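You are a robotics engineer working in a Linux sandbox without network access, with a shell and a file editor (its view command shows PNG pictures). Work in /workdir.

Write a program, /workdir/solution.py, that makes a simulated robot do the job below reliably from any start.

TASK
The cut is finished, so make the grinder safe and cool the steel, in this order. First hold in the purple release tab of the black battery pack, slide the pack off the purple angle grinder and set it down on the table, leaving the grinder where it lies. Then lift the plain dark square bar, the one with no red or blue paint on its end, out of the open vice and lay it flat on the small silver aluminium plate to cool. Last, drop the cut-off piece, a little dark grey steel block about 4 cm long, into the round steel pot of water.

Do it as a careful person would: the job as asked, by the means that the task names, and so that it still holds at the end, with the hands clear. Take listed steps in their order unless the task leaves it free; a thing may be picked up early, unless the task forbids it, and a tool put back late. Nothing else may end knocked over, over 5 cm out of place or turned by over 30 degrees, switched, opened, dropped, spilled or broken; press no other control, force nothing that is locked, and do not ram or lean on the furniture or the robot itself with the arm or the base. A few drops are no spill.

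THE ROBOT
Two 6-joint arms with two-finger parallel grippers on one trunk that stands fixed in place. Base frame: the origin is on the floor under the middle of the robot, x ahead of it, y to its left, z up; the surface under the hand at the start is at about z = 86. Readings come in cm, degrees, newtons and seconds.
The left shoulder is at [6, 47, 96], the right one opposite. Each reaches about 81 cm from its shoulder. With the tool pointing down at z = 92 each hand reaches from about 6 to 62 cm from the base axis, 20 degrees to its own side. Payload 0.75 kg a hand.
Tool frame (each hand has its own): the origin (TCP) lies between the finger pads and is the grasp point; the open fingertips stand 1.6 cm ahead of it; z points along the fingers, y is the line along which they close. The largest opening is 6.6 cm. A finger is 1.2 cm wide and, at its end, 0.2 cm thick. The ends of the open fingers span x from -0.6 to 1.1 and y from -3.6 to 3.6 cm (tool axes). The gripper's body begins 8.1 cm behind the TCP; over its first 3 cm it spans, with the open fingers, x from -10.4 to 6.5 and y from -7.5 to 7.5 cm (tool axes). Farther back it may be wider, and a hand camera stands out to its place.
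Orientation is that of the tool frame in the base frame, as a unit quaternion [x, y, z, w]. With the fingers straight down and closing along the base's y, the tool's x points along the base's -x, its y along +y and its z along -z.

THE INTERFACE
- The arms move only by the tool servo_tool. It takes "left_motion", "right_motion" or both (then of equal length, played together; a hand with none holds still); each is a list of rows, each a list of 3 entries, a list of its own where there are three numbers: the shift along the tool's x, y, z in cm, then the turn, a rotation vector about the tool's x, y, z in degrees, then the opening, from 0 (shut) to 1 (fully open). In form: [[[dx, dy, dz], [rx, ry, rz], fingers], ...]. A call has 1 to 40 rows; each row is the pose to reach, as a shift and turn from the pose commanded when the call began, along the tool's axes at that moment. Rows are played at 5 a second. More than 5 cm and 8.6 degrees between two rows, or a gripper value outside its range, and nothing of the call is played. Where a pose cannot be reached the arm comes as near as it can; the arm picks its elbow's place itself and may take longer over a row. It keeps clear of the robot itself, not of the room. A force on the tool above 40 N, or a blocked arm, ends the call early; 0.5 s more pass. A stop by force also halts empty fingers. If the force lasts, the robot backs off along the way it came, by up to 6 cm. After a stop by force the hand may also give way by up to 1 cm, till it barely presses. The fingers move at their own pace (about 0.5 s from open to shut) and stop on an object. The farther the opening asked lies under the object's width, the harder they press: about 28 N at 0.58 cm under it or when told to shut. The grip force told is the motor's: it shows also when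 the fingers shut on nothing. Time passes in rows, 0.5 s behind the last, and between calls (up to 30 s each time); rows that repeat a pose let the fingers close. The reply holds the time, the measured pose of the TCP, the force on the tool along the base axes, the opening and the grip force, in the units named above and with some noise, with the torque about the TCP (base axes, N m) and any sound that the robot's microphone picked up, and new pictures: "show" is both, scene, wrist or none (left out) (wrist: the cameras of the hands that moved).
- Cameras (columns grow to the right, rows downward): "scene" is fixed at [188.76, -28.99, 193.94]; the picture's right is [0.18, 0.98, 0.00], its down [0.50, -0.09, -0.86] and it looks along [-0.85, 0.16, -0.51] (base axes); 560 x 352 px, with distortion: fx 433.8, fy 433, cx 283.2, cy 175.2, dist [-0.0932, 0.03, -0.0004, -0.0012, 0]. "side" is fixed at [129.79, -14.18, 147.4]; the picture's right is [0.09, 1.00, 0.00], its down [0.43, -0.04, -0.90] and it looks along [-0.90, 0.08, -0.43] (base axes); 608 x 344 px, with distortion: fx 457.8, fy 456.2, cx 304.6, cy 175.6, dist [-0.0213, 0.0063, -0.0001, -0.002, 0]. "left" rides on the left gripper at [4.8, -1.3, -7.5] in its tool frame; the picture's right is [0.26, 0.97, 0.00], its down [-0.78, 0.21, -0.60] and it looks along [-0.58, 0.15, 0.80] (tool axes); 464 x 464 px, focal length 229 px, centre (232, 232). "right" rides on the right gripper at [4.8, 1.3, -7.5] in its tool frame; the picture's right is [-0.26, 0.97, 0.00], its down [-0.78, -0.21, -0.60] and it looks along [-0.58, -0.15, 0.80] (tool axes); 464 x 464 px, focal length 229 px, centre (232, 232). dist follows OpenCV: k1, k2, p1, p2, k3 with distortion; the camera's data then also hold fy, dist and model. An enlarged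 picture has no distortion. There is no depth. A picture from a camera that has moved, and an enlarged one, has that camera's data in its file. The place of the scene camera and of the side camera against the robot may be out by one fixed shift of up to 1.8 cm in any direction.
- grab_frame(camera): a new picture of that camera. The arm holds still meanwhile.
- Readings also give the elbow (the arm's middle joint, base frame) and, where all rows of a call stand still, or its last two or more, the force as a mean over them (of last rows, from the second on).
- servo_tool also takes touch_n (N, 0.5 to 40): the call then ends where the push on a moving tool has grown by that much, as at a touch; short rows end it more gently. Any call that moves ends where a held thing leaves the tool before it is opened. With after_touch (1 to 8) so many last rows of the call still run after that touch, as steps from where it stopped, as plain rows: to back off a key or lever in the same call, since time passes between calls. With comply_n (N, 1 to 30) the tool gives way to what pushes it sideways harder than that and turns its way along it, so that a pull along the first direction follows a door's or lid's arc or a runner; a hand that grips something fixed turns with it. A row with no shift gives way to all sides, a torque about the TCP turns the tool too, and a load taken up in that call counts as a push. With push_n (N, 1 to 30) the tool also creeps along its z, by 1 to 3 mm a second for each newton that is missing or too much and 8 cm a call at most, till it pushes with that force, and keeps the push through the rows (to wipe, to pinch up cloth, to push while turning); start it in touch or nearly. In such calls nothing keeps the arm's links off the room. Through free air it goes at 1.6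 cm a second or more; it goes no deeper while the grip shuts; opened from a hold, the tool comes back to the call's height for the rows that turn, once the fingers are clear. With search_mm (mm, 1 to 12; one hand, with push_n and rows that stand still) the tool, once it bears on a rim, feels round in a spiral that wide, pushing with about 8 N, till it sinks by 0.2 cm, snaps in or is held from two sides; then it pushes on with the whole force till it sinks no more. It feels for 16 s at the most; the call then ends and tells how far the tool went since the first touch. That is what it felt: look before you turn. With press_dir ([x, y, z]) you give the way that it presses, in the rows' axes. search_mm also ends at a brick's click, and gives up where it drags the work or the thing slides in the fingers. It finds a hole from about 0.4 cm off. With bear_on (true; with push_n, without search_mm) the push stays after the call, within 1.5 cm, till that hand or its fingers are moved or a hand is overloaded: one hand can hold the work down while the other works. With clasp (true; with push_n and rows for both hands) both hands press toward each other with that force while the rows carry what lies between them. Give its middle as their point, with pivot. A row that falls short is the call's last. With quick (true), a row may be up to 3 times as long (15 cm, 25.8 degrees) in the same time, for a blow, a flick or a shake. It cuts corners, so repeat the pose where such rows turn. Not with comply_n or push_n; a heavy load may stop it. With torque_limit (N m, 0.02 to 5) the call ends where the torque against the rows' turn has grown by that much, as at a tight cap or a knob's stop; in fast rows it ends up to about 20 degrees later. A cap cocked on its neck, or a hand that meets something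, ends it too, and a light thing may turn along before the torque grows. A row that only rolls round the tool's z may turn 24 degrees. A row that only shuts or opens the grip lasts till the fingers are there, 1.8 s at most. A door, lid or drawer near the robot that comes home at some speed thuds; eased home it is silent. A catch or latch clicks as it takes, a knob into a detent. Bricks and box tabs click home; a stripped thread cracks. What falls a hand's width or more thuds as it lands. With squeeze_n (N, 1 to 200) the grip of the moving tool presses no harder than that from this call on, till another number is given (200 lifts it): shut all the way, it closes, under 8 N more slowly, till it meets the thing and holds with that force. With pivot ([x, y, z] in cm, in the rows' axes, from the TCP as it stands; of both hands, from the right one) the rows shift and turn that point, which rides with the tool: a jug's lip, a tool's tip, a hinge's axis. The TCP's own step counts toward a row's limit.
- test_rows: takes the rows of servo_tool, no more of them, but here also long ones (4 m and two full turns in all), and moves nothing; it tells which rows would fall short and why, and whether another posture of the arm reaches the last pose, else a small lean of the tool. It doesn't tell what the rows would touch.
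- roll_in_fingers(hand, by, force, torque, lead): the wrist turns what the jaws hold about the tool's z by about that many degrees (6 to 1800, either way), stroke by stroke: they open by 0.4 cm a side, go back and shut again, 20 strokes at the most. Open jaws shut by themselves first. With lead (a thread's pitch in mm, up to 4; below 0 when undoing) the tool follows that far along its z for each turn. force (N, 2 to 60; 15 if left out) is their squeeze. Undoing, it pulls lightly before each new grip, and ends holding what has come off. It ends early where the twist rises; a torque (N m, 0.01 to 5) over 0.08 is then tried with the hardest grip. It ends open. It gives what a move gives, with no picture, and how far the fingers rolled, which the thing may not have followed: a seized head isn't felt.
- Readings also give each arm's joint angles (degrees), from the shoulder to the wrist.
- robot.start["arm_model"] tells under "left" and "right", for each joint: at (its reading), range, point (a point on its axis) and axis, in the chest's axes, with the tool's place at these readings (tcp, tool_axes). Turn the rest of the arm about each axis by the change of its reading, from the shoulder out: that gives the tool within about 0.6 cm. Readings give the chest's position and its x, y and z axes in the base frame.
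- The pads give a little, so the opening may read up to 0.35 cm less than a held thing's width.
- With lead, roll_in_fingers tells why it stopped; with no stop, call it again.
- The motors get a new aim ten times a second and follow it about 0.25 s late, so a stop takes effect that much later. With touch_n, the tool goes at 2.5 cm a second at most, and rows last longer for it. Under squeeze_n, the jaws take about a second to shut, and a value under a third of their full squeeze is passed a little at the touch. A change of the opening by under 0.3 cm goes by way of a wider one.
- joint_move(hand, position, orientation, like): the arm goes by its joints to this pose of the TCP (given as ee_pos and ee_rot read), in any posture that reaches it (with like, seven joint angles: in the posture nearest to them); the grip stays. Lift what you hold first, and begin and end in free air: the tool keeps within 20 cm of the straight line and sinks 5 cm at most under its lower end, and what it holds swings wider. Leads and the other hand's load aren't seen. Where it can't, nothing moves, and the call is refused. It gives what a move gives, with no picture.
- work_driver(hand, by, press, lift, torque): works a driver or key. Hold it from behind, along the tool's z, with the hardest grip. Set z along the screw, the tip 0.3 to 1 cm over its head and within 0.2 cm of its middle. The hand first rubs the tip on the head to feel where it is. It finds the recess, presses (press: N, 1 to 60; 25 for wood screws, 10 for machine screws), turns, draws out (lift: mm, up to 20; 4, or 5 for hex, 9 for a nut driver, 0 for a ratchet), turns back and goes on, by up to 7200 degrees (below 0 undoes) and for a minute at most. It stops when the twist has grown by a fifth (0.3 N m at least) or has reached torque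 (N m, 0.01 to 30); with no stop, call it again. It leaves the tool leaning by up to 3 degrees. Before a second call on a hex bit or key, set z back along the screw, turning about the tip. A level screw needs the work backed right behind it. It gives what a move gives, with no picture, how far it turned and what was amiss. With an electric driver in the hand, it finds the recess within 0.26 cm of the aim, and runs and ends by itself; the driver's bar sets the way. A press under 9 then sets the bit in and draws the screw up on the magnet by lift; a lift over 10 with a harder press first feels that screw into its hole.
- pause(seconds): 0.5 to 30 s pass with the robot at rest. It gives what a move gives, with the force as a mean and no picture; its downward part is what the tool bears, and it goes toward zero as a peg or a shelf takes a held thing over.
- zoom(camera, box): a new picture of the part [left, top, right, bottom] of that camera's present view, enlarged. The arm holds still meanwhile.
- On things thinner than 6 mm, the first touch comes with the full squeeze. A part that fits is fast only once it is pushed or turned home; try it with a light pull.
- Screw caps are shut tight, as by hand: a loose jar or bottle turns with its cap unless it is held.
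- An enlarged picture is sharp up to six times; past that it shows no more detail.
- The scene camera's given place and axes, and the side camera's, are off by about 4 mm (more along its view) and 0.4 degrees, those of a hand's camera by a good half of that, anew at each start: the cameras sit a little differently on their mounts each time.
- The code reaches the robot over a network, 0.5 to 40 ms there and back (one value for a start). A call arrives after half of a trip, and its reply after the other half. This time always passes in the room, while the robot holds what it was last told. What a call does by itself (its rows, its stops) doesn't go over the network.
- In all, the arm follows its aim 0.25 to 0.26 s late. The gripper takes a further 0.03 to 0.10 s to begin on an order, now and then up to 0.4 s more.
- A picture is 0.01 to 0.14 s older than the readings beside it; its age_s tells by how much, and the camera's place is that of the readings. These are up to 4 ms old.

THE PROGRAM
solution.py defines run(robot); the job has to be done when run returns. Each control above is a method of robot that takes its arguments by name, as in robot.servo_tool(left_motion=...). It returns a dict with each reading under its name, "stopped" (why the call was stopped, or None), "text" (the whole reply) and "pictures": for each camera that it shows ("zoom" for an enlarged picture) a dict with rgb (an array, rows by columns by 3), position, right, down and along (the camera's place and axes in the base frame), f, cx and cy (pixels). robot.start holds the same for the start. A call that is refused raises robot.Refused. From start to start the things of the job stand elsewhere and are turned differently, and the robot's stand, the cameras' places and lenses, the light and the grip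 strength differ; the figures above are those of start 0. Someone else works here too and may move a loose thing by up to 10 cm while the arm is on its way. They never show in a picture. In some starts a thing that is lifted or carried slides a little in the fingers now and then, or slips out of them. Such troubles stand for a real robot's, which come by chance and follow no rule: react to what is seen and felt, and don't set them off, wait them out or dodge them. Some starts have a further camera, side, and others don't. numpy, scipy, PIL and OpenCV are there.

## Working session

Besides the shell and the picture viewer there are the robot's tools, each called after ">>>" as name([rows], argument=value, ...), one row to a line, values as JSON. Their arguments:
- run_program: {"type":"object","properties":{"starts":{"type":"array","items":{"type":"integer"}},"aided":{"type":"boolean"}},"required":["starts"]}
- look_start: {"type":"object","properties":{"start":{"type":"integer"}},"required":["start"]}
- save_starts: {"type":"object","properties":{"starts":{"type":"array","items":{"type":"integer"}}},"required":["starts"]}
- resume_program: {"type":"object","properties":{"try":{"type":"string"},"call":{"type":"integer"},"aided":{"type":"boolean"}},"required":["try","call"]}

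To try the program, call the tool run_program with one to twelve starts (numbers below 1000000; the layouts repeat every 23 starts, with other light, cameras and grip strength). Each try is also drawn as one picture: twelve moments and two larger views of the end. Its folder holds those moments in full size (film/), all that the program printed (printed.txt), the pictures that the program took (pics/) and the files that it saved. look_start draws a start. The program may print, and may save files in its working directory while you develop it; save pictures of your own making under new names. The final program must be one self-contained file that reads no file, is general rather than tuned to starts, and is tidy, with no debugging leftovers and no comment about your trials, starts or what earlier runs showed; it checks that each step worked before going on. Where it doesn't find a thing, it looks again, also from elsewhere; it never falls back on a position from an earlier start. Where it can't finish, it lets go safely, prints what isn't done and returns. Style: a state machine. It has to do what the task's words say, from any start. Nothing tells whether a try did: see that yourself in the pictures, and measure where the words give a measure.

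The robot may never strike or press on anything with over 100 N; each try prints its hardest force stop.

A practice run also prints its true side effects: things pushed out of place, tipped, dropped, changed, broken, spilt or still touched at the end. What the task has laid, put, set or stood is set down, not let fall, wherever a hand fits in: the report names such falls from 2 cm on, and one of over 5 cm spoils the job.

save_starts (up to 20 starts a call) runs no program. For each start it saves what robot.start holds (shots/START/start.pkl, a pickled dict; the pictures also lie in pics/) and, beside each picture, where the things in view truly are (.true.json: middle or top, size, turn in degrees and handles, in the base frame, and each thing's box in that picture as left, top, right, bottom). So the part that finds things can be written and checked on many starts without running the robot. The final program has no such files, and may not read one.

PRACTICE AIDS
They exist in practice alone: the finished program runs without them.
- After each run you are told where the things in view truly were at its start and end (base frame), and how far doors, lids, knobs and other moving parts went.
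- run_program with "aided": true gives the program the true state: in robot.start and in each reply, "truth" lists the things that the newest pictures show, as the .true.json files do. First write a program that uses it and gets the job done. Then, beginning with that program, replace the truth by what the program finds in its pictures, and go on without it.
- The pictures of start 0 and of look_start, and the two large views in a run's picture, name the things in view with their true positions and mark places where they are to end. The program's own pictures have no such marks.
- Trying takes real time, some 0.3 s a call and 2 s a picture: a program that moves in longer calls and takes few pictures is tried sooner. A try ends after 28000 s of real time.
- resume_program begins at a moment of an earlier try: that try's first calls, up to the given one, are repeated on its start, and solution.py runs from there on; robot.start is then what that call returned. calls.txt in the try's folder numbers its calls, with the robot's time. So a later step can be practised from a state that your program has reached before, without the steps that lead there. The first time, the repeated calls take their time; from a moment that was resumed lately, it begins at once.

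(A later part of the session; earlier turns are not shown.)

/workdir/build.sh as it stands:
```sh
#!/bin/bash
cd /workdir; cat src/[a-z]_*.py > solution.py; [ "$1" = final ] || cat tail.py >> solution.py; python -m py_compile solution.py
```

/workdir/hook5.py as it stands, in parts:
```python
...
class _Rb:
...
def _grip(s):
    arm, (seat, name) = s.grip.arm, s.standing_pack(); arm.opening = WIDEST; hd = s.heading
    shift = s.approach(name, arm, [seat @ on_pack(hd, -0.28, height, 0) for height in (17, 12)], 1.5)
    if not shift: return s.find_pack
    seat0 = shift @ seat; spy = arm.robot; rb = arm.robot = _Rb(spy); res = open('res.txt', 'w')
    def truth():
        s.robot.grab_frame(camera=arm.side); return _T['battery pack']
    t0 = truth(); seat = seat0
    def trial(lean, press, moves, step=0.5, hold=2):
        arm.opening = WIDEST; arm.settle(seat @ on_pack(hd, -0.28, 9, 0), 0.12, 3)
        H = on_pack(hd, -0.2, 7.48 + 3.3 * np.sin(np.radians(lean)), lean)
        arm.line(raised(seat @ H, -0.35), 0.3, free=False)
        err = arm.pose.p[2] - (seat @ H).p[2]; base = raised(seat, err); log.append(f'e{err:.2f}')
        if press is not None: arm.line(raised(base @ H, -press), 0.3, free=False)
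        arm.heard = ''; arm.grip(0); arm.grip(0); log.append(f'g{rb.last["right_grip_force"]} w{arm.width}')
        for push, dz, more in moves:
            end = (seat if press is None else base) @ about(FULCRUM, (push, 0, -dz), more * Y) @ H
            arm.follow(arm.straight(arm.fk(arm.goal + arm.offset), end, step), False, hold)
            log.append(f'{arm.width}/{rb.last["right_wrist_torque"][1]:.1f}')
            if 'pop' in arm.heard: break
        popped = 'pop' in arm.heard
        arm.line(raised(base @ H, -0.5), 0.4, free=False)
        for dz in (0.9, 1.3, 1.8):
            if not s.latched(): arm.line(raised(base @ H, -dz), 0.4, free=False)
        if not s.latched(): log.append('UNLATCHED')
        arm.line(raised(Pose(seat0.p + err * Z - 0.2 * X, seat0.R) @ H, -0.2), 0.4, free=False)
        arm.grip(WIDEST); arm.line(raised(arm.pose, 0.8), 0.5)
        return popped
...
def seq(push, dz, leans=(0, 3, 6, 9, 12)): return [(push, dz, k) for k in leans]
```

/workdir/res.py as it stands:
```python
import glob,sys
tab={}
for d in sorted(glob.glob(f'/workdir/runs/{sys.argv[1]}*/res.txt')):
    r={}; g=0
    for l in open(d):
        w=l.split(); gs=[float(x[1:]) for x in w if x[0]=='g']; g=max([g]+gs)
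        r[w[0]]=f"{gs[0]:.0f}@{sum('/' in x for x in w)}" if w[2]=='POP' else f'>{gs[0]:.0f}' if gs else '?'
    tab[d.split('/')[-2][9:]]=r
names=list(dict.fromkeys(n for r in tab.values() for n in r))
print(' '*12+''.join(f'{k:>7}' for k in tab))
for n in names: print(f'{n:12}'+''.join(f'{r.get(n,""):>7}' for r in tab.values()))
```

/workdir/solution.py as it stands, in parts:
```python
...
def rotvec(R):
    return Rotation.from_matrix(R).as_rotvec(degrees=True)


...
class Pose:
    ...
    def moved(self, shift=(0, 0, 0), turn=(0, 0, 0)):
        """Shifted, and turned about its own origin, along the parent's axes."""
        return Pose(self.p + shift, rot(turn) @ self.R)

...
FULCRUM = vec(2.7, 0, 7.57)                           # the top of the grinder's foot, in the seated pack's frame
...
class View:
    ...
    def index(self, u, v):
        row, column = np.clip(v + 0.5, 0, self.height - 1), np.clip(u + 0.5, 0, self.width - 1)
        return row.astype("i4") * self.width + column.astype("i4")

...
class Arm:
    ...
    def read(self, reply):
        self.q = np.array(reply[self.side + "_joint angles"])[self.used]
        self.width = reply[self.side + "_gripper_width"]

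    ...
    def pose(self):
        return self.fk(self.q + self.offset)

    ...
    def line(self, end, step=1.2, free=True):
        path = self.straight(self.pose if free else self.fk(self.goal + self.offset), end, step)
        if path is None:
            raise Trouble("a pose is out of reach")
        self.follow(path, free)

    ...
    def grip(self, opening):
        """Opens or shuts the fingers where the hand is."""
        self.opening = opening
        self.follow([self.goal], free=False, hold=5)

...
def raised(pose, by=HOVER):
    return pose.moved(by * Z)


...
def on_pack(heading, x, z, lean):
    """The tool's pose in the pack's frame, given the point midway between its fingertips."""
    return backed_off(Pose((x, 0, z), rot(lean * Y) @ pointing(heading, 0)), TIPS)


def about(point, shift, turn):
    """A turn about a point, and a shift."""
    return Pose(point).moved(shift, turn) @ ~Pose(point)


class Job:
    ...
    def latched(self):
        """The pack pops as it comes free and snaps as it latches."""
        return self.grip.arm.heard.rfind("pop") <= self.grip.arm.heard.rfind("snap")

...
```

>>> run_program(starts=[220,221,15,16,2,44], aided=true)

```text
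start 220: the program ran to its end; ended at 376 s after 213 calls; force stops 0; side effects: battery a release is still touched; picture: runs/051_start220/film.png
truly, at the start (base frame, cm): angle grinder middle [52.4, -24.7, 90.8], turned 0.0 degrees; square steel bar middle [47.6, 2.5, 95.1], turned 90.0 degrees; aluminium coupon middle [58.5, 34.2, 86.2], turned 68.0 degrees; steel sample middle [36.0, 9.5, 86.6], turned 161.0 degrees; quench pot middle [33.0, 0.0, 92.5], turned 90.0 degrees; battery release tab middle [35.5, -20.5, 96.2], turned to -0.0 degrees (shut 0.0, open 14.0); battery pack middle [38.3, -20.5, 92.1], turned 0.0 degrees; vice jaw middle [54.0, 0.0, 92.5], slid to 3.0 (shut 0.0, open 3.2)
truly, at the end (base frame, cm): angle grinder middle [53.5, -24.9, 90.8], turned 1.0 degrees; square steel bar middle [47.6, 2.5, 95.1], turned 90.0 degrees; aluminium coupon middle [58.5, 34.2, 86.2], turned 68.0 degrees; steel sample middle [36.0, 9.5, 86.6], turned 161.0 degrees; quench pot middle [33.0, 0.0, 92.5], turned 90.0 degrees; battery release tab middle [34.9, -20.7, 96.1], turned to -0.0 degrees (shut 0.0, open 14.0); battery pack middle [37.7, -20.7, 92.1], turned 0.0 degrees; grinder switch middle [55.7, -24.1, 89.6], slid to 0.0 (shut 0.0, open 1.2); vice jaw middle [54.0, 0.0, 92.5], slid to 3.0 (shut 0.0, open 3.2); cut-off disc middle [66.5, -20.5, 94.3], turned to -0.0 degrees (shut 0.0, open 360.0); vice screw handle middle [65.0, 0.0, 91.6], turned to 2700.0 degrees (shut 0.0, open 2880.0); ear defenders middle [40.0, 70.0, 90.1], turned 90.0 degrees
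truly, parts that move: battery release tab turns from 0 (shut) to 14 (open) degrees: -0 at the start, -0 to 14 on the way, -0 at the end; vice jaw slides from 0 (shut) to 32 (open) mm: 30 at the start, 30 to 30 on the way, 30 at the end; grinder switch slides from 0 (shut) to 12 (open) mm: 0 at the start, 0 to 0 on the way, 0 at the end; cut-off disc turns from 0 (shut) to 360 (open) degrees: 0 at the start, 0 to 0 on the way, -0 at the end; vice screw handle turns from 0 (shut) to 2880 (open) degrees: 2700 at the start, 2700 to 2700 on the way, 2700 at the end

start 221: the program ran to its end; ended at 243 s after 133 calls; force stops 0; side effects: battery a release is still touched; picture: runs/051_start221/film.png
truly, at the start (base frame, cm): angle grinder middle [52.4, -24.7, 90.8], turned 0.0 degrees; square steel bar middle [47.6, 2.5, 95.1], turned 90.0 degrees; aluminium coupon middle [49.0, 19.1, 86.2], turned -37.0 degrees; steel sample middle [30.0, 9.9, 86.6], turned -120.0 degrees; quench pot middle [33.0, 0.0, 92.5], turned 90.0 degrees; battery release tab middle [35.5, -20.5, 96.2], turned to -0.0 degrees (shut 0.0, open 14.0); battery pack middle [38.3, -20.5, 92.1], turned 0.0 degrees; grinder switch middle [54.6, -23.9, 89.6], slid to 0.0 (shut 0.0, open 1.2); ear defenders middle [40.0, 70.0, 90.1], turned 90.0 degrees; vice jaw middle [54.0, 0.0, 92.5], slid to 3.0 (shut 0.0, open 3.2); cut-off disc middle [65.4, -20.5, 94.3], turned to 0.0 degrees (shut 0.0, open 360.0)
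truly, at the end (base frame, cm): angle grinder middle [53.1, -24.7, 90.8], turned 0.0 degrees; square steel bar middle [47.6, 2.5, 95.1], turned 90.0 degrees; aluminium coupon middle [49.0, 19.1, 86.2], turned -37.0 degrees; steel sample middle [30.0, 9.9, 86.6], turned -120.0 degrees; quench pot middle [33.0, 0.0, 92.5], turned 90.0 degrees; battery release tab middle [34.8, -20.6, 96.1], turned to -0.0 degrees (shut 0.0, open 14.0); battery pack middle [37.6, -20.6, 92.1], turned -1.0 degrees; vice jaw middle [54.0, 0.0, 92.5], slid to 3.0 (shut 0.0, open 3.2); cut-off disc middle [66.1, -20.5, 94.3], turned to -0.0 degrees (shut 0.0, open 360.0); vice screw handle middle [65.0, 0.0, 91.6], turned to 2700.0 degrees (shut 0.0, open 2880.0); ear defenders middle [40.0, 70.0, 90.1], turned 90.0 degrees
truly, parts that move: battery release tab turns from 0 (shut) to 14 (open) degrees: -0 at the start, -0 to 14 on the way, -0 at the end; grinder switch slides from 0 (shut) to 12 (open) mm: 0 at the start, 0 to 0 on the way, -0 at the end; vice jaw slides from 0 (shut) to 32 (open) mm: 30 at the start, 30 to 30 on the way, 30 at the end; cut-off disc turns from 0 (shut) to 360 (open) degrees: 0 at the start, 0 to 0 on the way, -0 at the end; vice screw handle turns from 0 (shut) to 2880 (open) degrees: 2700 at the start, 2700 to 2700 on the way, 2700 at the end

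start 15: the program ran to its end; ended at 152 s after 83 calls; force stops 0; side effects: none; picture: runs/051_start15/film.png
truly, at the start (base frame, cm): angle grinder middle [52.4, -24.7, 90.8], turned 0.0 degrees; square steel bar middle [47.6, 2.5, 95.1], turned 90.0 degrees; aluminium coupon middle [60.9, 27.0, 86.2], turned 179.0 degrees; steel sample middle [43.8, 17.7, 86.6], turned -163.0 degrees; quench pot middle [33.0, 0.0, 92.5], turned 90.0 degrees; battery release tab middle [35.5, -20.5, 96.2], turned to -0.0 degrees (shut 0.0, open 14.0); battery pack middle [38.3, -20.5, 92.1], turned 0.0 degrees; vice jaw middle [54.0, 0.0, 92.5], slid to 3.0 (shut 0.0, open 3.2)
truly, at the end (base frame, cm): angle grinder middle [52.8, -24.6, 90.8], turned 0.0 degrees; square steel bar middle [47.6, 2.5, 95.1], turned 90.0 degrees; aluminium coupon middle [60.9, 27.0, 86.2], turned 179.0 degrees; steel sample middle [43.8, 17.7, 86.6], turned -163.0 degrees; quench pot middle [33.0, 0.0, 92.5], turned 90.0 degrees; battery release tab middle [35.0, -20.9, 96.1], turned to -0.0 degrees (shut 0.0, open 14.0); battery pack middle [37.7, -20.9, 92.1], turned -1.0 degrees; vice jaw middle [54.0, 0.0, 92.5], slid to 3.0 (shut 0.0, open 3.2); cut-off disc middle [65.8, -20.4, 94.3], turned to -0.0 degrees (shut 0.0, open 360.0); vice screw handle middle [65.0, 0.0, 91.6], turned to 2700.0 degrees (shut 0.0, open 2880.0); ear defenders middle [40.0, 70.0, 90.1], turned 90.0 degrees
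truly, parts that move: battery release tab turns from 0 (shut) to 14 (open) degrees: -0 at the start, -0 to 14 on the way, -0 at the end; vice jaw slides from 0 (shut) to 32 (open) mm: 30 at the start, 30 to 30 on the way, 30 at the end; cut-off disc turns from 0 (shut) to 360 (open) degrees: 0 at the start, 0 to 0 on the way, -0 at the end; vice screw handle turns from 0 (shut) to 2880 (open) degrees: 2700 at the start, 2700 to 2700 on the way, 2700 at the end; grinder switch slides from 0 (shut) to 12 (open) mm: 0 at the start, 0 to 0 on the way, 0 at the end

start 16: the program ran to its end; ended at 690 s after 387 calls; force stops 0; side effects: none; picture: runs/051_start16/film.png
truly, at the start (base frame, cm): angle grinder middle [52.4, -19.7, 90.8], turned 0.0 degrees; square steel bar middle [47.6, 7.5, 95.1], turned 90.0 degrees; aluminium coupon middle [45.1, 37.1, 86.2], turned -103.0 degrees; steel sample middle [29.2, 22.2, 86.6], turned -120.0 degrees; quench pot middle [33.0, 5.0, 92.5], turned 90.0 degrees; battery release tab middle [35.5, -15.5, 96.2], turned to -0.0 degrees (shut 0.0, open 14.0); battery pack middle [38.3, -15.5, 92.1], turned 0.0 degrees; vice jaw middle [54.0, 5.0, 92.5], slid to 3.0 (shut 0.0, open 3.2); grinder switch middle [54.6, -18.9, 89.6], slid to 0.0 (shut 0.0, open 1.2); cut-off disc middle [65.4, -15.5, 94.3], turned to 0.0 degrees (shut 0.0, open 360.0)
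truly, at the end (base frame, cm): angle grinder middle [52.5, -19.5, 90.8], turned 1.0 degrees; square steel bar middle [47.6, 7.5, 95.1], turned 90.0 degrees; aluminium coupon middle [45.1, 37.1, 86.2], turned -103.0 degrees; steel sample middle [29.2, 22.2, 86.6], turned -120.0 degrees; quench pot middle [33.0, 5.0, 92.5], turned 90.0 degrees; battery release tab middle [35.6, -15.6, 96.2], turned to -0.0 degrees (shut 0.0, open 14.0); battery pack middle [38.3, -15.5, 92.1], turned 2.0 degrees; vice jaw middle [54.0, 5.0, 92.5], slid to 3.0 (shut 0.0, open 3.2); cut-off disc middle [65.5, -15.1, 94.3], turned to -0.0 degrees (shut 0.0, open 360.0); vice screw handle middle [65.0, 5.0, 91.6], turned to 2700.0 degrees (shut 0.0, open 2880.0); ear defenders middle [40.0, 75.0, 90.1], turned 90.0 degrees
truly, parts that move: battery release tab turns from 0 (shut) to 14 (open) degrees: -0 at the start, -0 to 14 on the way, -0 at the end; vice jaw slides from 0 (shut) to 32 (open) mm: 30 at the start, 30 to 30 on the way, 30 at the end; grinder switch slides from 0 (shut) to 12 (open) mm: 0 at the start, 0 to 0 on the way, 0 at the end; cut-off disc turns from 0 (shut) to 360 (open) degrees: 0 at the start, 0 to 0 on the way, -0 at the end; vice screw handle turns from 0 (shut) to 2880 (open) degrees: 2700 at the start, 2700 to 2700 on the way, 2700 at the end

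start 2: the program ran to its end; ended at 700 s after 390 calls; force stops 1, the hardest at 40 N; side effects: none; picture: runs/051_start2/film.png
truly, at the start (base frame, cm): angle grinder middle [52.4, -29.7, 90.8], turned 0.0 degrees; square steel bar middle [47.6, -2.5, 95.1], turned 90.0 degrees; aluminium coupon middle [42.8, 28.5, 86.2], turned -66.0 degrees; steel sample middle [39.0, 14.8, 86.6], turned 155.0 degrees; quench pot middle [33.0, -5.0, 92.5], turned 90.0 degrees; battery release tab middle [35.5, -25.5, 96.2], turned to -0.0 degrees (shut 0.0, open 14.0); battery pack middle [38.3, -25.5, 92.1], turned 0.0 degrees; vice jaw middle [54.0, -5.0, 92.5], slid to 3.0 (shut 0.0, open 3.2)
truly, at the end (base frame, cm): angle grinder middle [53.0, -29.7, 90.8], turned 1.0 degrees; square steel bar middle [47.6, -2.5, 95.1], turned 90.0 degrees; aluminium coupon middle [42.8, 28.5, 86.2], turned -66.0 degrees; steel sample middle [39.0, 14.8, 86.6], turned 155.0 degrees; quench pot middle [33.0, -5.0, 92.5], turned 90.0 degrees; battery release tab middle [36.0, -25.7, 96.2], turned to -0.0 degrees (shut 0.0, open 14.0); battery pack middle [38.8, -25.7, 92.1], turned 1.0 degrees; vice jaw middle [54.0, -5.0, 92.5], slid to 3.0 (shut 0.0, open 3.2); cut-off disc middle [65.9, -25.3, 94.3], turned to 0.0 degrees (shut 0.0, open 360.0); vice screw handle middle [65.0, -5.0, 91.6], turned to 2700.0 degrees (shut 0.0, open 2880.0); ear defenders middle [40.0, 65.0, 90.1], turned 90.0 degrees
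truly, parts that move: battery release tab turns from 0 (shut) to 14 (open) degrees: -0 at the start, -0 to 14 on the way, -0 at the end; vice jaw slides from 0 (shut) to 32 (open) mm: 30 at the start, 30 to 30 on the way, 30 at the end; grinder switch slides from 0 (shut) to 12 (open) mm: 0 at the start, 0 to 0 on the way, 0 at the end; cut-off disc turns from 0 (shut) to 360 (open) degrees: 0 at the start, 0 to 0 on the way, 0 at the end; vice screw handle turns from 0 (shut) to 2880 (open) degrees: 2700 at the start, 2700 to 2700 on the way, 2700 at the end

start 44: the program ran to its end; ended at 121 s after 63 calls; force stops 0; side effects: battery a release is still touched; picture: runs/051_start44/film.png
truly, at the start (base frame, cm): angle grinder middle [52.4, -34.7, 90.8], turned 0.0 degrees; square steel bar middle [47.6, -7.5, 95.1], turned 90.0 degrees; aluminium coupon middle [55.7, 25.1, 86.2], turned -6.0 degrees; steel sample middle [33.0, 0.0, 86.6], turned 162.0 degrees; quench pot middle [33.0, -10.0, 92.5], turned 90.0 degrees; battery release tab middle [35.5, -30.5, 96.2], turned to -0.0 degrees (shut 0.0, open 14.0); battery pack middle [38.3, -30.5, 92.1], turned 0.0 degrees; ear defenders middle [40.0, 60.0, 90.1], turned 90.0 degrees; vice jaw middle [54.0, -10.0, 92.5], slid to 3.0 (shut 0.0, open 3.2)
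truly, at the end (base frame, cm): angle grinder middle [53.0, -34.7, 90.8], turned 0.0 degrees; square steel bar middle [47.6, -7.5, 95.1], turned 90.0 degrees; aluminium coupon middle [55.7, 25.1, 86.2], turned -6.0 degrees; steel sample middle [33.0, 0.0, 86.6], turned 162.0 degrees; quench pot middle [33.0, -10.0, 92.5], turned 90.0 degrees; battery release tab middle [35.1, -30.8, 96.1], turned to -0.0 degrees (shut 0.0, open 14.0); battery pack middle [37.8, -30.9, 92.1], turned -1.0 degrees; vice jaw middle [54.0, -10.0, 92.5], slid to 3.0 (shut 0.0, open 3.2); cut-off disc middle [66.0, -30.5, 94.3], turned to 0.0 degrees (shut 0.0, open 360.0); ear defenders middle [40.0, 60.0, 90.1], turned 90.0 degrees; vice screw handle middle [65.0, -10.0, 91.6], turned to 2700.0 degrees (shut 0.0, open 2880.0)
truly, parts that move: battery release tab turns from 0 (shut) to 14 (open) degrees: -0 at the start, -0 to 14 on the way, -0 at the end; vice jaw slides from 0 (shut) to 32 (open) mm: 30 at the start, 30 to 30 on the way, 30 at the end; cut-off disc turns from 0 (shut) to 360 (open) degrees: 0 at the start, 0 to 0 on the way, 0 at the end; vice screw handle turns from 0 (shut) to 2880 (open) degrees: 2700 at the start, 2700 to 2700 on the way, 2700 at the end; grinder switch slides from 0 (shut) to 12 (open) mm: 0 at the start, 0 to 0 on the way, 0 at the end
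```

```bash
cd /workdir && python res.py 051; cut -c1-150 runs/051_start220/res.txt; cut -c1-150 runs/051_start2/res.txt
```

```text
                 15     16      2    220    221     44
base           30@3   25@3    >21    >21   16@2   17@3
light                  >24    >21    >21   33@3       
l-5                    >25    >21   21@5              
l2                    26@4   21@4                     
l16                    >25    >21                     
fast                  25@2    >21                     
base 11 - e0.42 g8.9 w5.49 5.49/-1.0 5.55/-1.4 5.69/-1.5 5.8/-1.1 5.81/-1.1 [38.5, -20.4, 92.1] 0
base 14 - e0.47 g12.5 w5.48 5.48/-0.9 5.59/-0.9 5.7/-1.6 5.78/-1.2 5.81/-1.2 [38.6, -20.5, 92.1] 0
base 17 - e0.42 g16.5 w5.47 5.47/-1.4 5.59/-1.6 5.65/-1.2 5.76/-1.4 5.79/-1.4 [38.6, -20.6, 92.1] 0
base 200 - e0.46 g21.2 w5.46 5.45/-1.0 5.54/-1.7 5.62/-1.8 5.77/-1.4 5.78/-1.4 [38.6, -20.6, 92.1] 0
light 11 - e0.48 g10.6 w5.5 5.5/-0.3 5.6/-1.1 5.74/-1.2 5.77/-0.9 5.81/-0.8 [38.7, -20.6, 92.1] 0
light 14 - e0.50 g12.4 w5.49 5.5/-0.4 5.63/-0.9 5.72/-1.4 5.78/-0.9 5.79/-0.9 [38.5, -20.7, 92.1] 0
light 17 - e0.47 g15.8 w5.45 5.5/-0.5 5.61/-0.9 5.71/-1.6 5.78/-1.1 5.79/-1.1 [38.5, -20.6, 92.1] 0
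light 200 - e0.45 g21.2 w5.47 5.48/-0.9 5.58/-1.5 5.69/-1.7 5.79/-1.2 5.77/-1.2 [38.5, -20.6, 92.1] 0
l-5 11 - e0.32 g10.3 w5.28 5.3/-0.8 5.29/-3.6 5.29/-4.9 5.29/-5.7 5.29/-6.4 [38.5, -20.9, 92.1] 0
l-5 14 - e0.33 g12.0 w5.37 5.27/-1.0 5.26/-3.5 5.26/-4.7 5.26/-5.5 5.31/-6.4 [38.2, -21.0, 92.1] 0
l-5 17 - e0.37 g16.3 w5.37 5.38/-0.3 5.39/-1.3 5.37/-0.9 5.35/-1.2 5.39/-1.3 [38.2, -21.0, 92.1] 0
l-5 200 POP e0.33 g20.9 w5.28 5.24/-1.1 5.28/-3.7 5.28/-4.8 5.28/-5.6 5.26/-0.8 UNLATCHED [37.7, -20.7, 92.1] 0
base 11 - e0.11 g10.4 w5.54 5.54/-0.8 5.61/-1.3 5.74/-1.5 5.79/-1.1 5.84/-1.1 [38.3, -25.7, 92.1] 0
base 14 - e0.12 g12.4 w5.51 5.51/-0.8 5.62/-1.5 5.75/-1.7 5.77/-1.2 5.83/-1.2 [38.3, -25.6, 92.1] 0
base 17 - e0.12 g16.3 w5.51 5.51/-1.0 5.59/-1.6 5.7/-1.8 5.77/-1.3 5.8/-1.3 [38.5, -25.6, 92.1] 0
base 200 - e0.12 g20.7 w5.47 5.48/-0.9 5.6/-1.7 5.72/-1.8 5.78/-1.3 5.81/-1.3 [38.6, -25.7, 92.1] 0
light 11 - e0.13 g10.2 w5.52 5.52/-0.6 5.63/-1.3 5.76/-1.0 5.79/-0.9 5.81/-0.9 [38.8, -25.6, 92.1] 0
light 14 - e0.03 g12.3 w5.51 5.52/-0.5 5.63/-1.2 5.76/-1.0 5.79/-0.9 5.82/-0.6 [38.6, -25.7, 92.1] 0
light 17 - e0.09 g15.3 w5.54 5.53/-0.9 5.6/-1.4 5.7/-1.7 5.79/-1.2 5.81/-1.2 [38.6, -25.7, 92.1] 0
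light 200 - e0.08 g20.7 w5.51 5.51/-1.1 5.61/-1.5 5.73/-1.8 5.78/-1.2 5.8/-1.2 [38.7, -25.6, 92.1] 0
l-5 11 - e0.08 g10.2 w5.38 5.33/-0.1 5.41/-1.2 5.47/-1.1 5.41/-1.0 5.43/-1.2 [38.3, -25.8, 92.1] 0
l-5 14 - e0.05 g12.0 w5.31 5.26/-1.3 5.27/-4.0 5.27/-4.7 5.27/-5.7 5.27/-6.5 [38.2, -26.0, 92.1] 0
l-5 17 - e0.01 g16.4 w5.26 5.26/-1.1 5.27/-3.9 5.27/-4.8 5.27/-5.7 5.27/-6.6 [38.5, -26.1, 92.1] 0
l-5 200 - e0.05 g21.0 w5.24 5.24/-1.4 5.29/-3.9 5.29/-4.8 5.29/-5.8 5.29/-6.6 [38.4, -25.9, 92.1] 0
l2 11 - e0.02 g10.1 w5.41 5.39/-0.4 5.39/-1.2 5.45/-1.3 5.54/-1.3 5.67/-1.4 [38.6, -25.8, 92.1] 0
l2 14 - e0.05 g12.3 w5.4 5.36/-0.6 5.39/-1.2 5.48/-1.2 5.56/-1.3 5.67/-1.4 [38.6, -25.8, 92.1] 0
l2 17 - e0.05 g15.9 w5.36 5.35/-0.5 5.37/-1.4 5.45/-1.5 5.56/-1.6 5.64/-1.7 [38.7, -25.8, 92.1] 0
l2 200 POP e0.02 g20.9 w5.33 5.33/-1.1 5.37/-1.4 5.46/-1.5 5.52/-0.5 [38.6, -25.7, 92.1] 0
l16 11 - e0.09 g9.4 w5.72 5.73/-0.5 5.77/-0.8 5.84/-0.8 5.85/-0.7 5.1/0.5 [38.4, -25.7, 92.1] 0
l16 14 - e0.15 g12.3 w5.68 5.68/-0.5 5.78/-1.0 5.84/-1.0 5.84/-0.9 5.84/-0.4 [38.6, -25.6, 92.1] 0
l16 17 - e0.16 g16.2 w5.64 5.64/-0.7 5.76/-1.0 5.79/-1.1 5.8/-0.7 4.68/-0.1 [37.9, -25.7, 92.1] 0
l16 200 - e0.91 g20.9 w5.73 5.76/-1.6 5.77/-1.9 5.83/-1.7 5.83/-1.4 5.43/0.7 stopped in row 8 (right hand): the force on the tool passed  [37.0, -25.8
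fast 11 - e0.08 g10.2 w5.5 5.52/-0.5 5.81/-0.8 [37.9, -25.4, 92.1] 0
fast 14 - e0.12 g12.6 w5.52 5.53/-0.3 5.8/-1.0 [38.3, -25.5, 92.1] 0
fast 17 - e0.12 g16.1 w5.51 5.5/-0.8 5.81/-1.1 [38.5, -25.7, 92.1] 0
fast 200 - e0.09 g21.2 w5.49 5.52/-1.0 5.79/-1.2 [38.8, -25.7, 92.1] 0
```

```bash
cd /workdir && for s in 221 15 44 16; do echo $s; grep POP runs/051_start$s/res.txt | cut -c1-150; done; tail -12 runs/051_start44/out.txt | cut -c1-150; grep "l-5\|l2" runs/051_start16/res.txt | cut -c1-130
```

```text
221
base 17 POP e0.04 g16.1 w5.51 5.5/-0.8 5.58/-0.5 [38.5, -20.7, 92.1] 0
light 200 POP e0.04 g33.4 w5.49 5.49/-1.3 5.57/-2.1 5.55/-0.6 UNLATCHED [37.6, -20.6, 92.1] 0
15
base 200 POP e0.34 g30.5 w5.48 5.48/-1.1 5.57/-2.0 5.52/-0.7 UNLATCHED [37.7, -20.9, 92.1] 0
44
base 17 POP e0.07 g17.4 w5.52 5.52/-0.8 5.63/-1.6 5.64/-0.4 UNLATCHED [37.8, -30.9, 92.1] 0
16
base 200 POP e0.21 g25.3 w5.46 5.5/-0.9 5.59/-1.9 5.58/-0.7 [38.5, -15.8, 92.1] 0
l2 200 POP e0.21 g25.5 w5.27 5.32/-0.8 5.36/-1.4 5.44/-1.6 5.44/-0.7 [38.1, -15.6, 92.1] 0
fast 200 POP e0.19 g25.2 w5.49 5.48/-1.1 5.54/-0.6 [38.3, -15.5, 92.1] 0
      line 50 [ 38.22 -30.46  96.13] err [-0.03  0.15  0.42] [ 0.2  -0.1  -0.02] F [ 3.1  2.7 13.7] w 6.53
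   ! 51 None click
      grip 0 5.52
      grip 0 5.52
   ! 55 None pop
      line 56 [ 38.22 -30.46  96.05] err [0.1  0.24 0.61] [ 0.48 -0.87  0.26] F [15.8  6.9  5.7] w 5.54
      line 57 [ 38.22 -30.46  95.65] err [0.2  0.21 0.79] [ 0.46 -1.31  0.27] F [ 8.7  5.2 19.8] w 5.50
      line 58 [ 38.22 -30.46  95.25] err [0.23 0.22 1.14] [ 0.57 -1.59  0.24] F [ 7.9  2.7 24.6] w 5.50
      line 59 [ 38.22 -30.46  94.75] err [0.23 0.26 1.33] [ 0.75 -1.83  0.05] F [ 5.3  1.3 24.6] w 5.50
      line 60 [ 37.82 -30.46  96.35] err [-0.    0.04  0.03] [-0.12  0.09  0.12] F [ -4.4  -2.3 -14. ] w 5.50
      grip 6.60 6.60
      line 62 [ 37.85 -30.32  97.41] err [0.03 0.09 0.23] [0.   0.01 0.04] F [-0.1 -0.3 -9.3] w 6.60
l-5 11 - e0.13 g9.3 w5.41 5.26/-0.4 5.26/-3.8 5.26/-4.9 5.26/-5.7 5.26/-6.6 [38.4, -16.0, 92.1] 0
l-5 14 - e0.16 g12.6 w5.45 5.29/-1.2 5.28/-3.1 5.28/-4.4 5.28/-5.3 5.28/-6.3 [38.4, -16.1, 92.1] 0
l-5 17 - e0.18 g15.1 w5.37 5.41/-0.3 5.39/-1.4 5.34/-1.1 5.34/-1.1 5.43/-1.2 [38.3, -16.2, 92.1] 0
l-5 200 - e0.16 g24.7 w5.38 5.39/-0.4 5.35/-1.5 5.32/-1.4 5.36/-1.6 5.42/-1.6 [38.3, -15.9, 92.1] 0
l2 11 - e0.19 g9.0 w5.45 5.41/-0.6 5.43/-1.0 5.48/-1.2 5.56/-0.9 5.68/-1.4 [38.3, -15.8, 92.1] 0
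l2 14 - e0.19 g12.6 w5.34 5.34/-0.1 5.39/-0.7 5.43/-1.2 5.57/-0.8 5.65/-1.4 [38.3, -15.7, 92.1] 0
l2 17 - e0.14 g13.8 w5.41 5.35/-0.5 5.39/-1.2 5.44/-1.4 5.54/-1.4 5.64/-1.6 [38.2, -15.6, 92.1] 0
l2 200 POP e0.21 g25.5 w5.27 5.32/-0.8 5.36/-1.4 5.44/-1.6 5.44/-0.7 [38.1, -15.6, 92.1] 0
```

```bash
cd /workdir && python - <<'E'
s=open('hook5.py').read()
a=s.index("            log.append(f'{arm.width}/"); b=s.index("        if not s.latched(): log.append")
s=s[:a]+'''            tq = rb.last["right_wrist_torque"][1]; tab = _T.get('battery release tab', {}).get('now', -1)
            log.append(f'{arm.width}/{tq:.1f}/{tab:.0f}/{rotvec(arm.pose.R @ (seat @ on_pack(hd, 0, 0, 0)).R.T)[1]:.0f}')
            if 'pop' in arm.heard or abs(tq) > 3: break
        popped = 'pop' in arm.heard
        s.robot.grab_frame(camera=arm.side); c = _T['cut-off disc']['centre'][0] - disc0 if 'cut-off disc' in _T else 0
        here = base.moved(((_T['angle grinder']['centre'][0] - g0 if popped else _T['battery pack']['centre'][0] - t0['centre'][0]) - (seat.p[0] - seat0.p[0])) * X)
        arm.line(here @ about(FULCRUM, (0.5, 0, -0.5), -1.5 * Y) @ H, 0.4, free=False)
        for dz in (0.9, 1.3, 1.8):
            if not s.latched(): arm.line(here @ about(FULCRUM, (0.7, 0, -dz), -3 * Y) @ H, 0.4, free=False)
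'''+s[b:]
s=s.replace("t0 = truth(); seat = seat0","t0 = truth(); seat = seat0; g0 = _T['angle grinder']['centre'][0]; disc0 = 0")
s=s.replace("s.robot.grab_frame(camera=arm.side); c = _T['cut-off disc']['centre'][0] - disc0 if 'cut-off disc' in _T else 0\n        ","")
s=s.replace("log.append(f'g{rb.last[\"right_grip_force\"]} w{arm.width}')","log.append(f'g{rb.last[\"right_grip_force\"]} w{arm.width} t{_T.get(\"battery release tab\", {}).get(\"now\", -1)}')")
open('hook5.py','w').write(s)
E
sed -n 14,40p hook5.py | cut -c1-200
./build.sh && cat hook5.py >> solution.py && cat >> solution.py <<'E'
SQUEEZES = (11, 16, 200)
METHODS = {f'l{l}': (l, 0.3, seq(0.7, 0.4, (0, 2, 4, 7, 10, 13))) for l in (-3, -1, 1, 3, 5, 7)}
E
python -m py_compile solution.py
```

```text
    def trial(lean, press, moves, step=0.5, hold=2):
        arm.opening = WIDEST; arm.settle(seat @ on_pack(hd, -0.28, 9, 0), 0.12, 3)
        H = on_pack(hd, -0.2, 7.48 + 3.3 * np.sin(np.radians(lean)), lean)
        arm.line(raised(seat @ H, -0.35), 0.3, free=False)
        err = arm.pose.p[2] - (seat @ H).p[2]; base = raised(seat, err); log.append(f'e{err:.2f}')
        if press is not None: arm.line(raised(base @ H, -press), 0.3, free=False)
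        arm.heard = ''; arm.grip(0); arm.grip(0); log.append(f'g{rb.last["right_grip_force"]} w{arm.width} t{_T.get("battery release tab", {}).get("now", -1)}')
        for push, dz, more in moves:
            end = (seat if press is None else base) @ about(FULCRUM, (push, 0, -dz), more * Y) @ H
            arm.follow(arm.straight(arm.fk(arm.goal + arm.offset), end, step), False, hold)
            tq = rb.last["right_wrist_torque"][1]; tab = _T.get('battery release tab', {}).get('now', -1)
            log.append(f'{arm.width}/{tq:.1f}/{tab:.0f}/{rotvec(arm.pose.R @ (seat @ on_pack(hd, 0, 0, 0)).R.T)[1]:.0f}')
            if 'pop' in arm.heard or abs(tq) > 3: break
        popped = 'pop' in arm.heard
        here = base.moved(((_T['angle grinder']['centre'][0] - g0 if popped else _T['battery pack']['centre'][0] - t0['centre'][0]) - (seat.p[0] - seat0.p[0])) * X)
        arm.line(here @ about(FULCRUM, (0.5, 0, -0.5), -1.5 * Y) @ H, 0.4, free=False)
        for dz in (0.9, 1.3, 1.8):
            if not s.latched(): arm.line(here @ about(FULCRUM, (0.7, 0, -dz), -3 * Y) @ H, 0.4, free=False)
        if not s.latched(): log.append('UNLATCHED')
        arm.line(raised(Pose(seat0.p + err * Z - 0.2 * X, seat0.R) @ H, -0.2), 0.4, free=False)
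        arm.grip(WIDEST); arm.line(raised(arm.pose, 0.8), 0.5)
        return popped
    for name, args in METHODS.items():
        for S in SQUEEZES:
            rb.S = S; log = []
            try: p = trial(*args)
            except Trouble as t: p = False; log.append(str(t)[:60]); arm.grip(WIDEST); arm.line(raised(arm.pose, 0.8), 0.5)
```

>>> run_program(starts=[220,2,16], aided=true)

```text
start 220: the program ran to its end; ended at 554 s after 333 calls; force stops 0; side effects: none; picture: runs/052_start220/film.png
truly, at the start (base frame, cm): angle grinder middle [52.4, -24.7, 90.8], turned 0.0 degrees; square steel bar middle [47.6, 2.5, 95.1], turned 90.0 degrees; aluminium coupon middle [58.5, 34.2, 86.2], turned 68.0 degrees; steel sample middle [36.0, 9.5, 86.6], turned 161.0 degrees; quench pot middle [33.0, 0.0, 92.5], turned 90.0 degrees; battery release tab middle [35.5, -20.5, 96.2], turned to -0.0 degrees (shut 0.0, open 14.0); battery pack middle [38.3, -20.5, 92.1], turned 0.0 degrees; vice jaw middle [54.0, 0.0, 92.5], slid to 3.0 (shut 0.0, open 3.2)
truly, at the end (base frame, cm): angle grinder middle [52.5, -24.6, 90.8], turned 0.0 degrees; square steel bar middle [47.6, 2.5, 95.1], turned 90.0 degrees; aluminium coupon middle [58.5, 34.2, 86.2], turned 68.0 degrees; steel sample middle [36.0, 9.5, 86.6], turned 161.0 degrees; quench pot middle [33.0, 0.0, 92.5], turned 90.0 degrees; battery release tab middle [35.6, -20.4, 96.2], turned to -0.0 degrees (shut 0.0, open 14.0); battery pack middle [38.4, -20.4, 92.1], turned 0.0 degrees; vice jaw middle [54.0, 0.0, 92.5], slid to 3.0 (shut 0.0, open 3.2); cut-off disc middle [65.6, -20.4, 94.3], turned to 0.0 degrees (shut 0.0, open 360.0); vice screw handle middle [65.0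, 0.0, 91.6], turned to 2700.0 degrees (shut 0.0, open 2880.0); ear defenders middle [40.0, 70.0, 90.1], turned 90.0 degrees
truly, parts that move: battery release tab turns from 0 (shut) to 14 (open) degrees: -0 at the start, -0 to 14 on the way, -0 at the end; vice jaw slides from 0 (shut) to 32 (open) mm: 30 at the start, 30 to 30 on the way, 30 at the end; grinder switch slides from 0 (shut) to 12 (open) mm: 0 at the start, 0 to 0 on the way, 0 at the end; cut-off disc turns from 0 (shut) to 360 (open) degrees: 0 at the start, 0 to 0 on the way, 0 at the end; vice screw handle turns from 0 (shut) to 2880 (open) degrees: 2700 at the start, 2700 to 2700 on the way, 2700 at the end

start 2: the program ran to its end; ended at 568 s after 324 calls; force stops 0; side effects: none; picture: runs/052_start2/film.png
truly, at the start (base frame, cm): angle grinder middle [52.4, -29.7, 90.8], turned 0.0 degrees; square steel bar middle [47.6, -2.5, 95.1], turned 90.0 degrees; aluminium coupon middle [42.8, 28.5, 86.2], turned -66.0 degrees; steel sample middle [39.0, 14.8, 86.6], turned 155.0 degrees; quench pot middle [33.0, -5.0, 92.5], turned 90.0 degrees; battery release tab middle [35.5, -25.5, 96.2], turned to -0.0 degrees (shut 0.0, open 14.0); battery pack middle [38.3, -25.5, 92.1], turned 0.0 degrees; vice jaw middle [54.0, -5.0, 92.5], slid to 3.0 (shut 0.0, open 3.2)
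truly, at the end (base frame, cm): angle grinder middle [52.9, -29.8, 90.8], turned 0.0 degrees; square steel bar middle [47.6, -2.5, 95.1], turned 90.0 degrees; aluminium coupon middle [42.8, 28.5, 86.2], turned -66.0 degrees; steel sample middle [39.0, 14.8, 86.6], turned 155.0 degrees; quench pot middle [33.0, -5.0, 92.5], turned 90.0 degrees; battery release tab middle [36.0, -25.7, 96.2], turned to -0.0 degrees (shut 0.0, open 14.0); battery pack middle [38.8, -25.7, 92.1], turned 1.0 degrees; vice jaw middle [54.0, -5.0, 92.5], slid to 3.0 (shut 0.0, open 3.2); cut-off disc middle [65.9, -25.5, 94.3], turned to -0.0 degrees (shut 0.0, open 360.0); vice screw handle middle [65.0, -5.0, 91.6], turned to 2700.0 degrees (shut 0.0, open 2880.0); ear defenders middle [40.0, 65.0, 90.1], turned 90.0 degrees
truly, parts that move: battery release tab turns from 0 (shut) to 14 (open) degrees: -0 at the start, -0 to 14 on the way, -0 at the end; vice jaw slides from 0 (shut) to 32 (open) mm: 30 at the start, 30 to 30 on the way, 30 at the end; grinder switch slides from 0 (shut) to 12 (open) mm: 0 at the start, 0 to 0 on the way, 0 at the end; cut-off disc turns from 0 (shut) to 360 (open) degrees: 0 at the start, 0 to 0 on the way, -0 at the end; vice screw handle turns from 0 (shut) to 2880 (open) degrees: 2700 at the start, 2700 to 2700 on the way, 2700 at the end

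start 16: the program ran to its end; ended at 549 s after 327 calls; force stops 0; side effects: none; picture: runs/052_start16/film.png
truly, at the start (base frame, cm): angle grinder middle [52.4, -19.7, 90.8], turned 0.0 degrees; square steel bar middle [47.6, 7.5, 95.1], turned 90.0 degrees; aluminium coupon middle [45.1, 37.1, 86.2], turned -103.0 degrees; steel sample middle [29.2, 22.2, 86.6], turned -120.0 degrees; quench pot middle [33.0, 5.0, 92.5], turned 90.0 degrees; battery release tab middle [35.5, -15.5, 96.2], turned to -0.0 degrees (shut 0.0, open 14.0); battery pack middle [38.3, -15.5, 92.1], turned 0.0 degrees; vice jaw middle [54.0, 5.0, 92.5], slid to 3.0 (shut 0.0, open 3.2); grinder switch middle [54.6, -18.9, 89.6], slid to 0.0 (shut 0.0, open 1.2); cut-off disc middle [65.4, -15.5, 94.3], turned to 0.0 degrees (shut 0.0, open 360.0)
truly, at the end (base frame, cm): angle grinder middle [52.3, -19.6, 90.8], turned 0.0 degrees; square steel bar middle [47.6, 7.5, 95.1], turned 90.0 degrees; aluminium coupon middle [45.1, 37.1, 86.2], turned -103.0 degrees; steel sample middle [29.2, 22.2, 86.6], turned -120.0 degrees; quench pot middle [33.0, 5.0, 92.5], turned 90.0 degrees; battery release tab middle [35.5, -15.4, 96.2], turned to -0.0 degrees (shut 0.0, open 14.0); battery pack middle [38.2, -15.3, 92.1], turned 2.0 degrees; vice jaw middle [54.0, 5.0, 92.5], slid to 3.0 (shut 0.0, open 3.2); cut-off disc middle [65.4, -15.5, 94.3], turned to -0.0 degrees (shut 0.0, open 360.0); vice screw handle middle [65.0, 5.0, 91.6], turned to 2700.0 degrees (shut 0.0, open 2880.0); ear defenders middle [40.0, 75.0, 90.1], turned 90.0 degrees
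truly, parts that move: battery release tab turns from 0 (shut) to 14 (open) degrees: -0 at the start, -0 to 14 on the way, -0 at the end; vice jaw slides from 0 (shut) to 32 (open) mm: 30 at the start, 30 to 30 on the way, 30 at the end; grinder switch slides from 0 (shut) to 12 (open) mm: 0 at the start, 0 to 0 on the way, 0 at the end; cut-off disc turns from 0 (shut) to 360 (open) degrees: 0 at the start, 0 to 0 on the way, -0 at the end; vice screw handle turns from 0 (shut) to 2880 (open) degrees: 2700 at the start, 2700 to 2700 on the way, 2700 at the end
```

```bash
cd /workdir && python res.py 052; for s in 220 2; do sed 's/\[.*//' runs/052_start$s/res.txt | cut -c1-170; done
```

```text
                 16      2    220
l-3             >25    >21    >21
l-1            25@5    >21    >20
l1             25@6   21@6    >21
l3             25@4   21@5    >21
l5             25@4    >21    >21
l7              >25    >21    >21
l-3 11 - e0.31 g10.0 w5.36 t-0.0 5.4/-1.1/1/-3 5.4/-1.2/3/-1 5.43/-1.2/6/0 5.43/-1.1/14/4 5.42/-1.1/14/7 5.5/-1.2/14/10 
l-3 16 - e0.32 g14.4 w5.41 t0.7 5.34/-0.6/1/-3 5.35/-1.2/3/-1 5.4/-1.2/9/1 5.38/-1.0/14/4 5.42/-1.2/14/7 5.49/-1.4/14/10 
l-3 200 - e0.33 g20.7 w5.4 t1.0 5.39/-0.3/2/-3 5.34/-1.2/5/-1 5.3/-1.3/10/1 5.32/-1.4/14/4 5.41/-1.4/14/7 5.46/-1.5/14/10 
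l-1 11 - e0.35 g9.7 w5.4 t2.5 5.4/-0.8/3/-1 5.39/-1.1/6/1 5.39/-1.1/11/3 5.4/-1.1/14/6 5.44/-1.2/14/9 5.58/-1.1/14/12 
l-1 16 - e0.35 g14.0 w5.35 t2.5 5.34/-1.1/4/-1 5.34/-1.2/9/1 5.34/-1.1/13/3 5.4/-1.2/14/6 5.48/-1.3/14/9 5.55/-1.5/14/12 
l-1 200 - e0.38 g20.4 w5.35 t5.4 5.35/-0.4/6/-1 5.33/-1.3/11/1 5.36/-1.3/14/3 5.4/-1.4/14/6 5.47/-1.1/14/9 5.57/-1.6/14/12 
l1 11 - e0.41 g9.6 w5.45 t5.0 5.39/-0.2/5/1 5.39/-1.0/11/3 5.41/-0.9/14/5 5.46/-1.0/14/8 5.54/-1.0/14/11 5.63/-1.1/14/14 
l1 16 - e0.34 g13.9 w5.39 t6.3 5.35/-0.2/9/1 5.35/-1.1/13/3 5.37/-1.1/14/5 5.44/-1.2/14/8 5.52/-1.4/14/11 5.62/-1.7/14/13 
l1 200 - e0.39 g20.7 w5.33 t11.6 5.32/-0.5/13/1 5.33/-0.8/14/3 5.38/-1.3/14/5 5.43/-1.3/14/8 5.53/-1.5/14/11 5.61/-1.6/14/14 
l3 11 - e0.43 g9.9 w5.41 t9.3 5.37/-0.2/13/3 5.38/-1.0/14/5 5.44/-1.0/14/7 5.49/-1.1/14/10 5.64/-1.1/14/13 5.7/-1.1/14/16 
l3 16 - e0.38 g12.5 w5.33 t13.3 5.37/-0.3/14/3 5.35/-1.1/14/5 5.4/-0.6/14/7 5.5/-1.3/14/10 5.59/-1.5/14/13 5.7/-1.6/14/16 
l3 200 - e0.35 g20.7 w5.34 t13.0 5.34/-0.6/14/3 5.37/-1.4/14/5 5.39/-1.4/14/7 5.48/-1.5/14/10 5.57/-1.6/14/13 5.68/-1.8/14/16 
l5 11 - e0.43 g9.9 w5.47 t10.2 5.38/-0.2/14/5 5.41/-1.1/14/7 5.49/-1.1/14/9 5.55/-1.2/14/12 5.69/-1.3/14/15 5.8/-1.0/14/18 
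l5 16 - e0.36 g13.9 w5.4 t12.3 5.37/-0.2/14/5 5.41/-1.2/14/7 5.46/-1.3/14/9 5.55/-1.4/14/12 5.67/-1.7/14/15 5.75/-1.2/14/17 
l5 200 - e0.39 g20.6 w5.35 t14.0 5.36/-0.8/14/5 5.39/-1.3/14/7 5.44/-1.4/14/8 5.55/-1.6/14/12 5.65/-1.6/14/15 5.73/-1.2/14/17 
l7 11 - e0.43 g8.9 w5.45 t12.4 5.44/-0.2/14/7 5.46/-1.0/14/9 5.54/-1.1/14/11 5.66/-0.6/14/14 5.74/-0.9/14/17 5.81/-0.9/14/20 
l7 16 - e0.39 g14.4 w5.39 t14.0 5.41/-0.5/14/7 5.46/-1.2/14/9 5.55/-1.4/14/11 5.62/-1.5/14/14 5.72/-1.8/14/17 5.8/-1.1/14/20 
l7 200 - e0.43 g20.7 w5.4 t14.0 5.4/-0.7/14/7 5.47/-0.9/14/9 5.51/-1.5/14/11 5.62/-1.7/14/14 5.74/-1.8/14/16 5.77/-1.2/14/20 
l-3 11 - e0.04 g11.0 w5.42 t0.5 5.35/-0.5/1/-3 5.41/-1.2/3/-1 5.42/-1.2/8/1 5.42/-1.1/14/4 5.45/-1.2/14/7 5.52/-1.3/14/10 
l-3 16 - e0.07 g14.8 w5.39 t1.3 5.38/-0.4/2/-3 5.39/-1.3/5/-1 5.36/-1.2/10/1 5.37/-1.2/14/4 5.43/-1.3/14/7 5.52/-1.5/14/10 
l-3 200 - e0.08 g21.2 w5.34 t1.9 5.34/-1.2/2/-3 5.33/-1.5/7/-1 5.35/-1.4/12/1 5.36/-1.5/14/4 5.43/-1.6/14/7 5.48/-1.6/14/10 
l-1 11 - e0.07 g9.9 w5.39 t3.0 5.37/-0.9/4/-1 5.4/-1.2/7/1 5.4/-1.2/12/3 5.45/-1.2/14/6 5.48/-1.4/14/9 5.6/-1.4/14/12 
l-1 16 - e0.07 g14.4 w5.37 t3.3 5.36/-0.9/4/-1 5.33/-1.2/11/1 5.38/-1.1/14/3 5.42/-1.3/14/6 5.51/-1.4/14/9 5.58/-1.6/14/12 
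l-1 200 - e0.05 g21.2 w5.37 t6.0 5.37/-1.1/8/-1 5.37/-1.4/12/1 5.35/-1.4/14/3 5.41/-1.5/14/6 5.49/-1.5/14/9 5.58/-1.7/14/12 
l1 11 - e0.09 g9.8 w5.43 t5.0 5.39/-0.7/6/1 5.39/-1.1/11/3 5.41/-1.1/14/5 5.47/-1.2/14/8 5.54/-1.3/14/11 5.68/-1.4/14/14 
l1 16 - e0.07 g13.8 w5.4 t6.8 5.33/-0.8/10/1 5.33/-1.1/14/3 5.37/-1.2/14/5 5.47/-1.4/14/8 5.54/-1.5/14/11 5.63/-1.7/14/13 
l1 200 POP e0.06 g21.2 w5.34 t10.4 5.33/-1.1/12/1 5.35/-1.5/14/3 5.39/-1.5/14/5 5.45/-1.6/14/8 5.54/-1.7/14/11 5.55/-0.7/14/14 
l3 11 - e0.07 g9.9 w5.46 t6.6 5.42/-0.1/12/3 5.41/-1.0/14/5 5.47/-1.1/14/7 5.52/-1.1/14/10 5.63/-1.2/14/13 5.77/-1.3/14/16 
l3 16 - e0.08 g14.2 w5.38 t9.6 5.36/-0.5/14/3 5.39/-1.2/14/5 5.44/-1.4/14/7 5.53/-1.5/14/10 5.61/-1.7/14/13 5.71/-1.9/14/16 
l3 200 POP e0.07 g20.9 w5.33 t14.0 5.35/-0.9/14/3 5.39/-1.3/14/5 5.42/-1.4/14/7 5.53/-1.5/14/10 5.54/-0.5/14/13 
l5 11 - e0.08 g9.9 w5.44 t10.2 5.42/-0.4/14/5 5.45/-1.0/14/7 5.48/-1.1/14/9 5.6/-1.2/14/12 5.7/-1.2/14/15 5.78/-0.9/14/18 
l5 16 - e0.11 g13.8 w5.37 t14.0 5.38/-0.5/14/5 5.41/-1.1/14/7 5.48/-1.4/14/9 5.57/-1.4/14/12 5.69/-1.7/14/15 5.73/-1.2/14/17 
l5 200 - e0.12 g20.9 w5.36 t14.0 5.36/-0.6/14/5 5.4/-1.4/14/7 5.51/-1.5/14/9 5.57/-1.6/14/12 5.68/-1.7/14/14 5.77/-1.3/14/18 
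l7 11 - e0.09 g10.6 w5.54 t10.2 5.47/-0.4/14/7 5.51/-1.1/14/9 5.57/-1.2/14/11 5.68/-1.3/14/14 5.75/-1.0/14/17 5.79/-0.9/14/20 
l7 16 - e0.11 g14.0 w5.43 t14.0 5.44/-0.7/14/7 5.48/-1.2/14/9 5.55/-1.3/14/11 5.64/-1.6/14/14 5.78/-1.3/14/17 5.79/-1.3/14/20 
l7 200 - e0.11 g21.2 w5.43 t14.0 5.43/-0.8/14/7 5.49/-1.4/14/9 5.55/-1.5/14/11 5.64/-1.6/14/14 5.75/-1.2/14/17 5.8/-1.2/14/20 
```

```bash
cd /workdir && python - <<'E'
s=open('hook5.py').read()
s=s.replace("for push, dz, more in moves:","for push, dz, more, *extra in moves:\n            roll, yaw = (*extra, 0, 0)[:2]")
s=s.replace("about(FULCRUM, (push, 0, -dz), more * Y) @ H\n","about(FULCRUM - 0.6 * np.sign(roll) * Y, (push, 0, -dz), (roll, more, yaw)) @ H\n")
s=s.replace("if press is not None: arm.line(raised(base @ H, -press), 0.3, free=False)","""if press is not None and press > 0.9:
            S, rb.S = rb.S, 5; arm.line(raised(base @ H, -0.1), 0.3, free=False); arm.grip(0); arm.grip(0)
            arm.line(raised(base @ H, -press), 0.3, free=False); log.append(f'F{rb.last["right_contact_force"][2]:.0f}'); rb.S = S
        elif press is not None: arm.line(raised(base @ H, -press), 0.3, free=False)""")
open('hook5.py','w').write(s)
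E
./build.sh && cat hook5.py >> solution.py && cat >> solution.py <<'E'
SQUEEZES = (16, 200)
METHODS = {'pre': (8, 1.5, [(.7, .8, 3), (.7, .3, 6), (.7, .1, 8)]),
  'prelift': (8, 1.5, [(.3, -.6, 3), (.3, -1, 6), (.3, -1, 8)], 1.0),
  'roll+': (8, .3, [(.7, .4, 0), (.7, .4, 3, 5), (.7, .4, 6, 10), (.7, .4, 9, 15)]),
  'roll-': (8, .3, [(.7, .4, 0), (.7, .4, 3, -5), (.7, .4, 6, -10), (.7, .4, 9, -15)]),
  'heavy': (8, 1.3, [(1.5, 1.3, 0), (1.8, 1.3, 3), (2, 1.3, 6), (2.2, 1.3, 9)]),
  'wiggle': (8, .3, [(.7, .4, 0), (.7, .4, 5), (.7, .4, 6, 6), (.7, .4, 7, -6), (.7, .4, 8, 6), (.7, .4, 9, -6)]),
  'yaw': (8, .3, [(.7, .4, 0), (.7, .4, 3, 0, 3), (.7, .4, 6, 0, 6), (.7, .4, 9, 0, 8)])}
E
python -m py_compile solution.py
```

```text
(no output)
```

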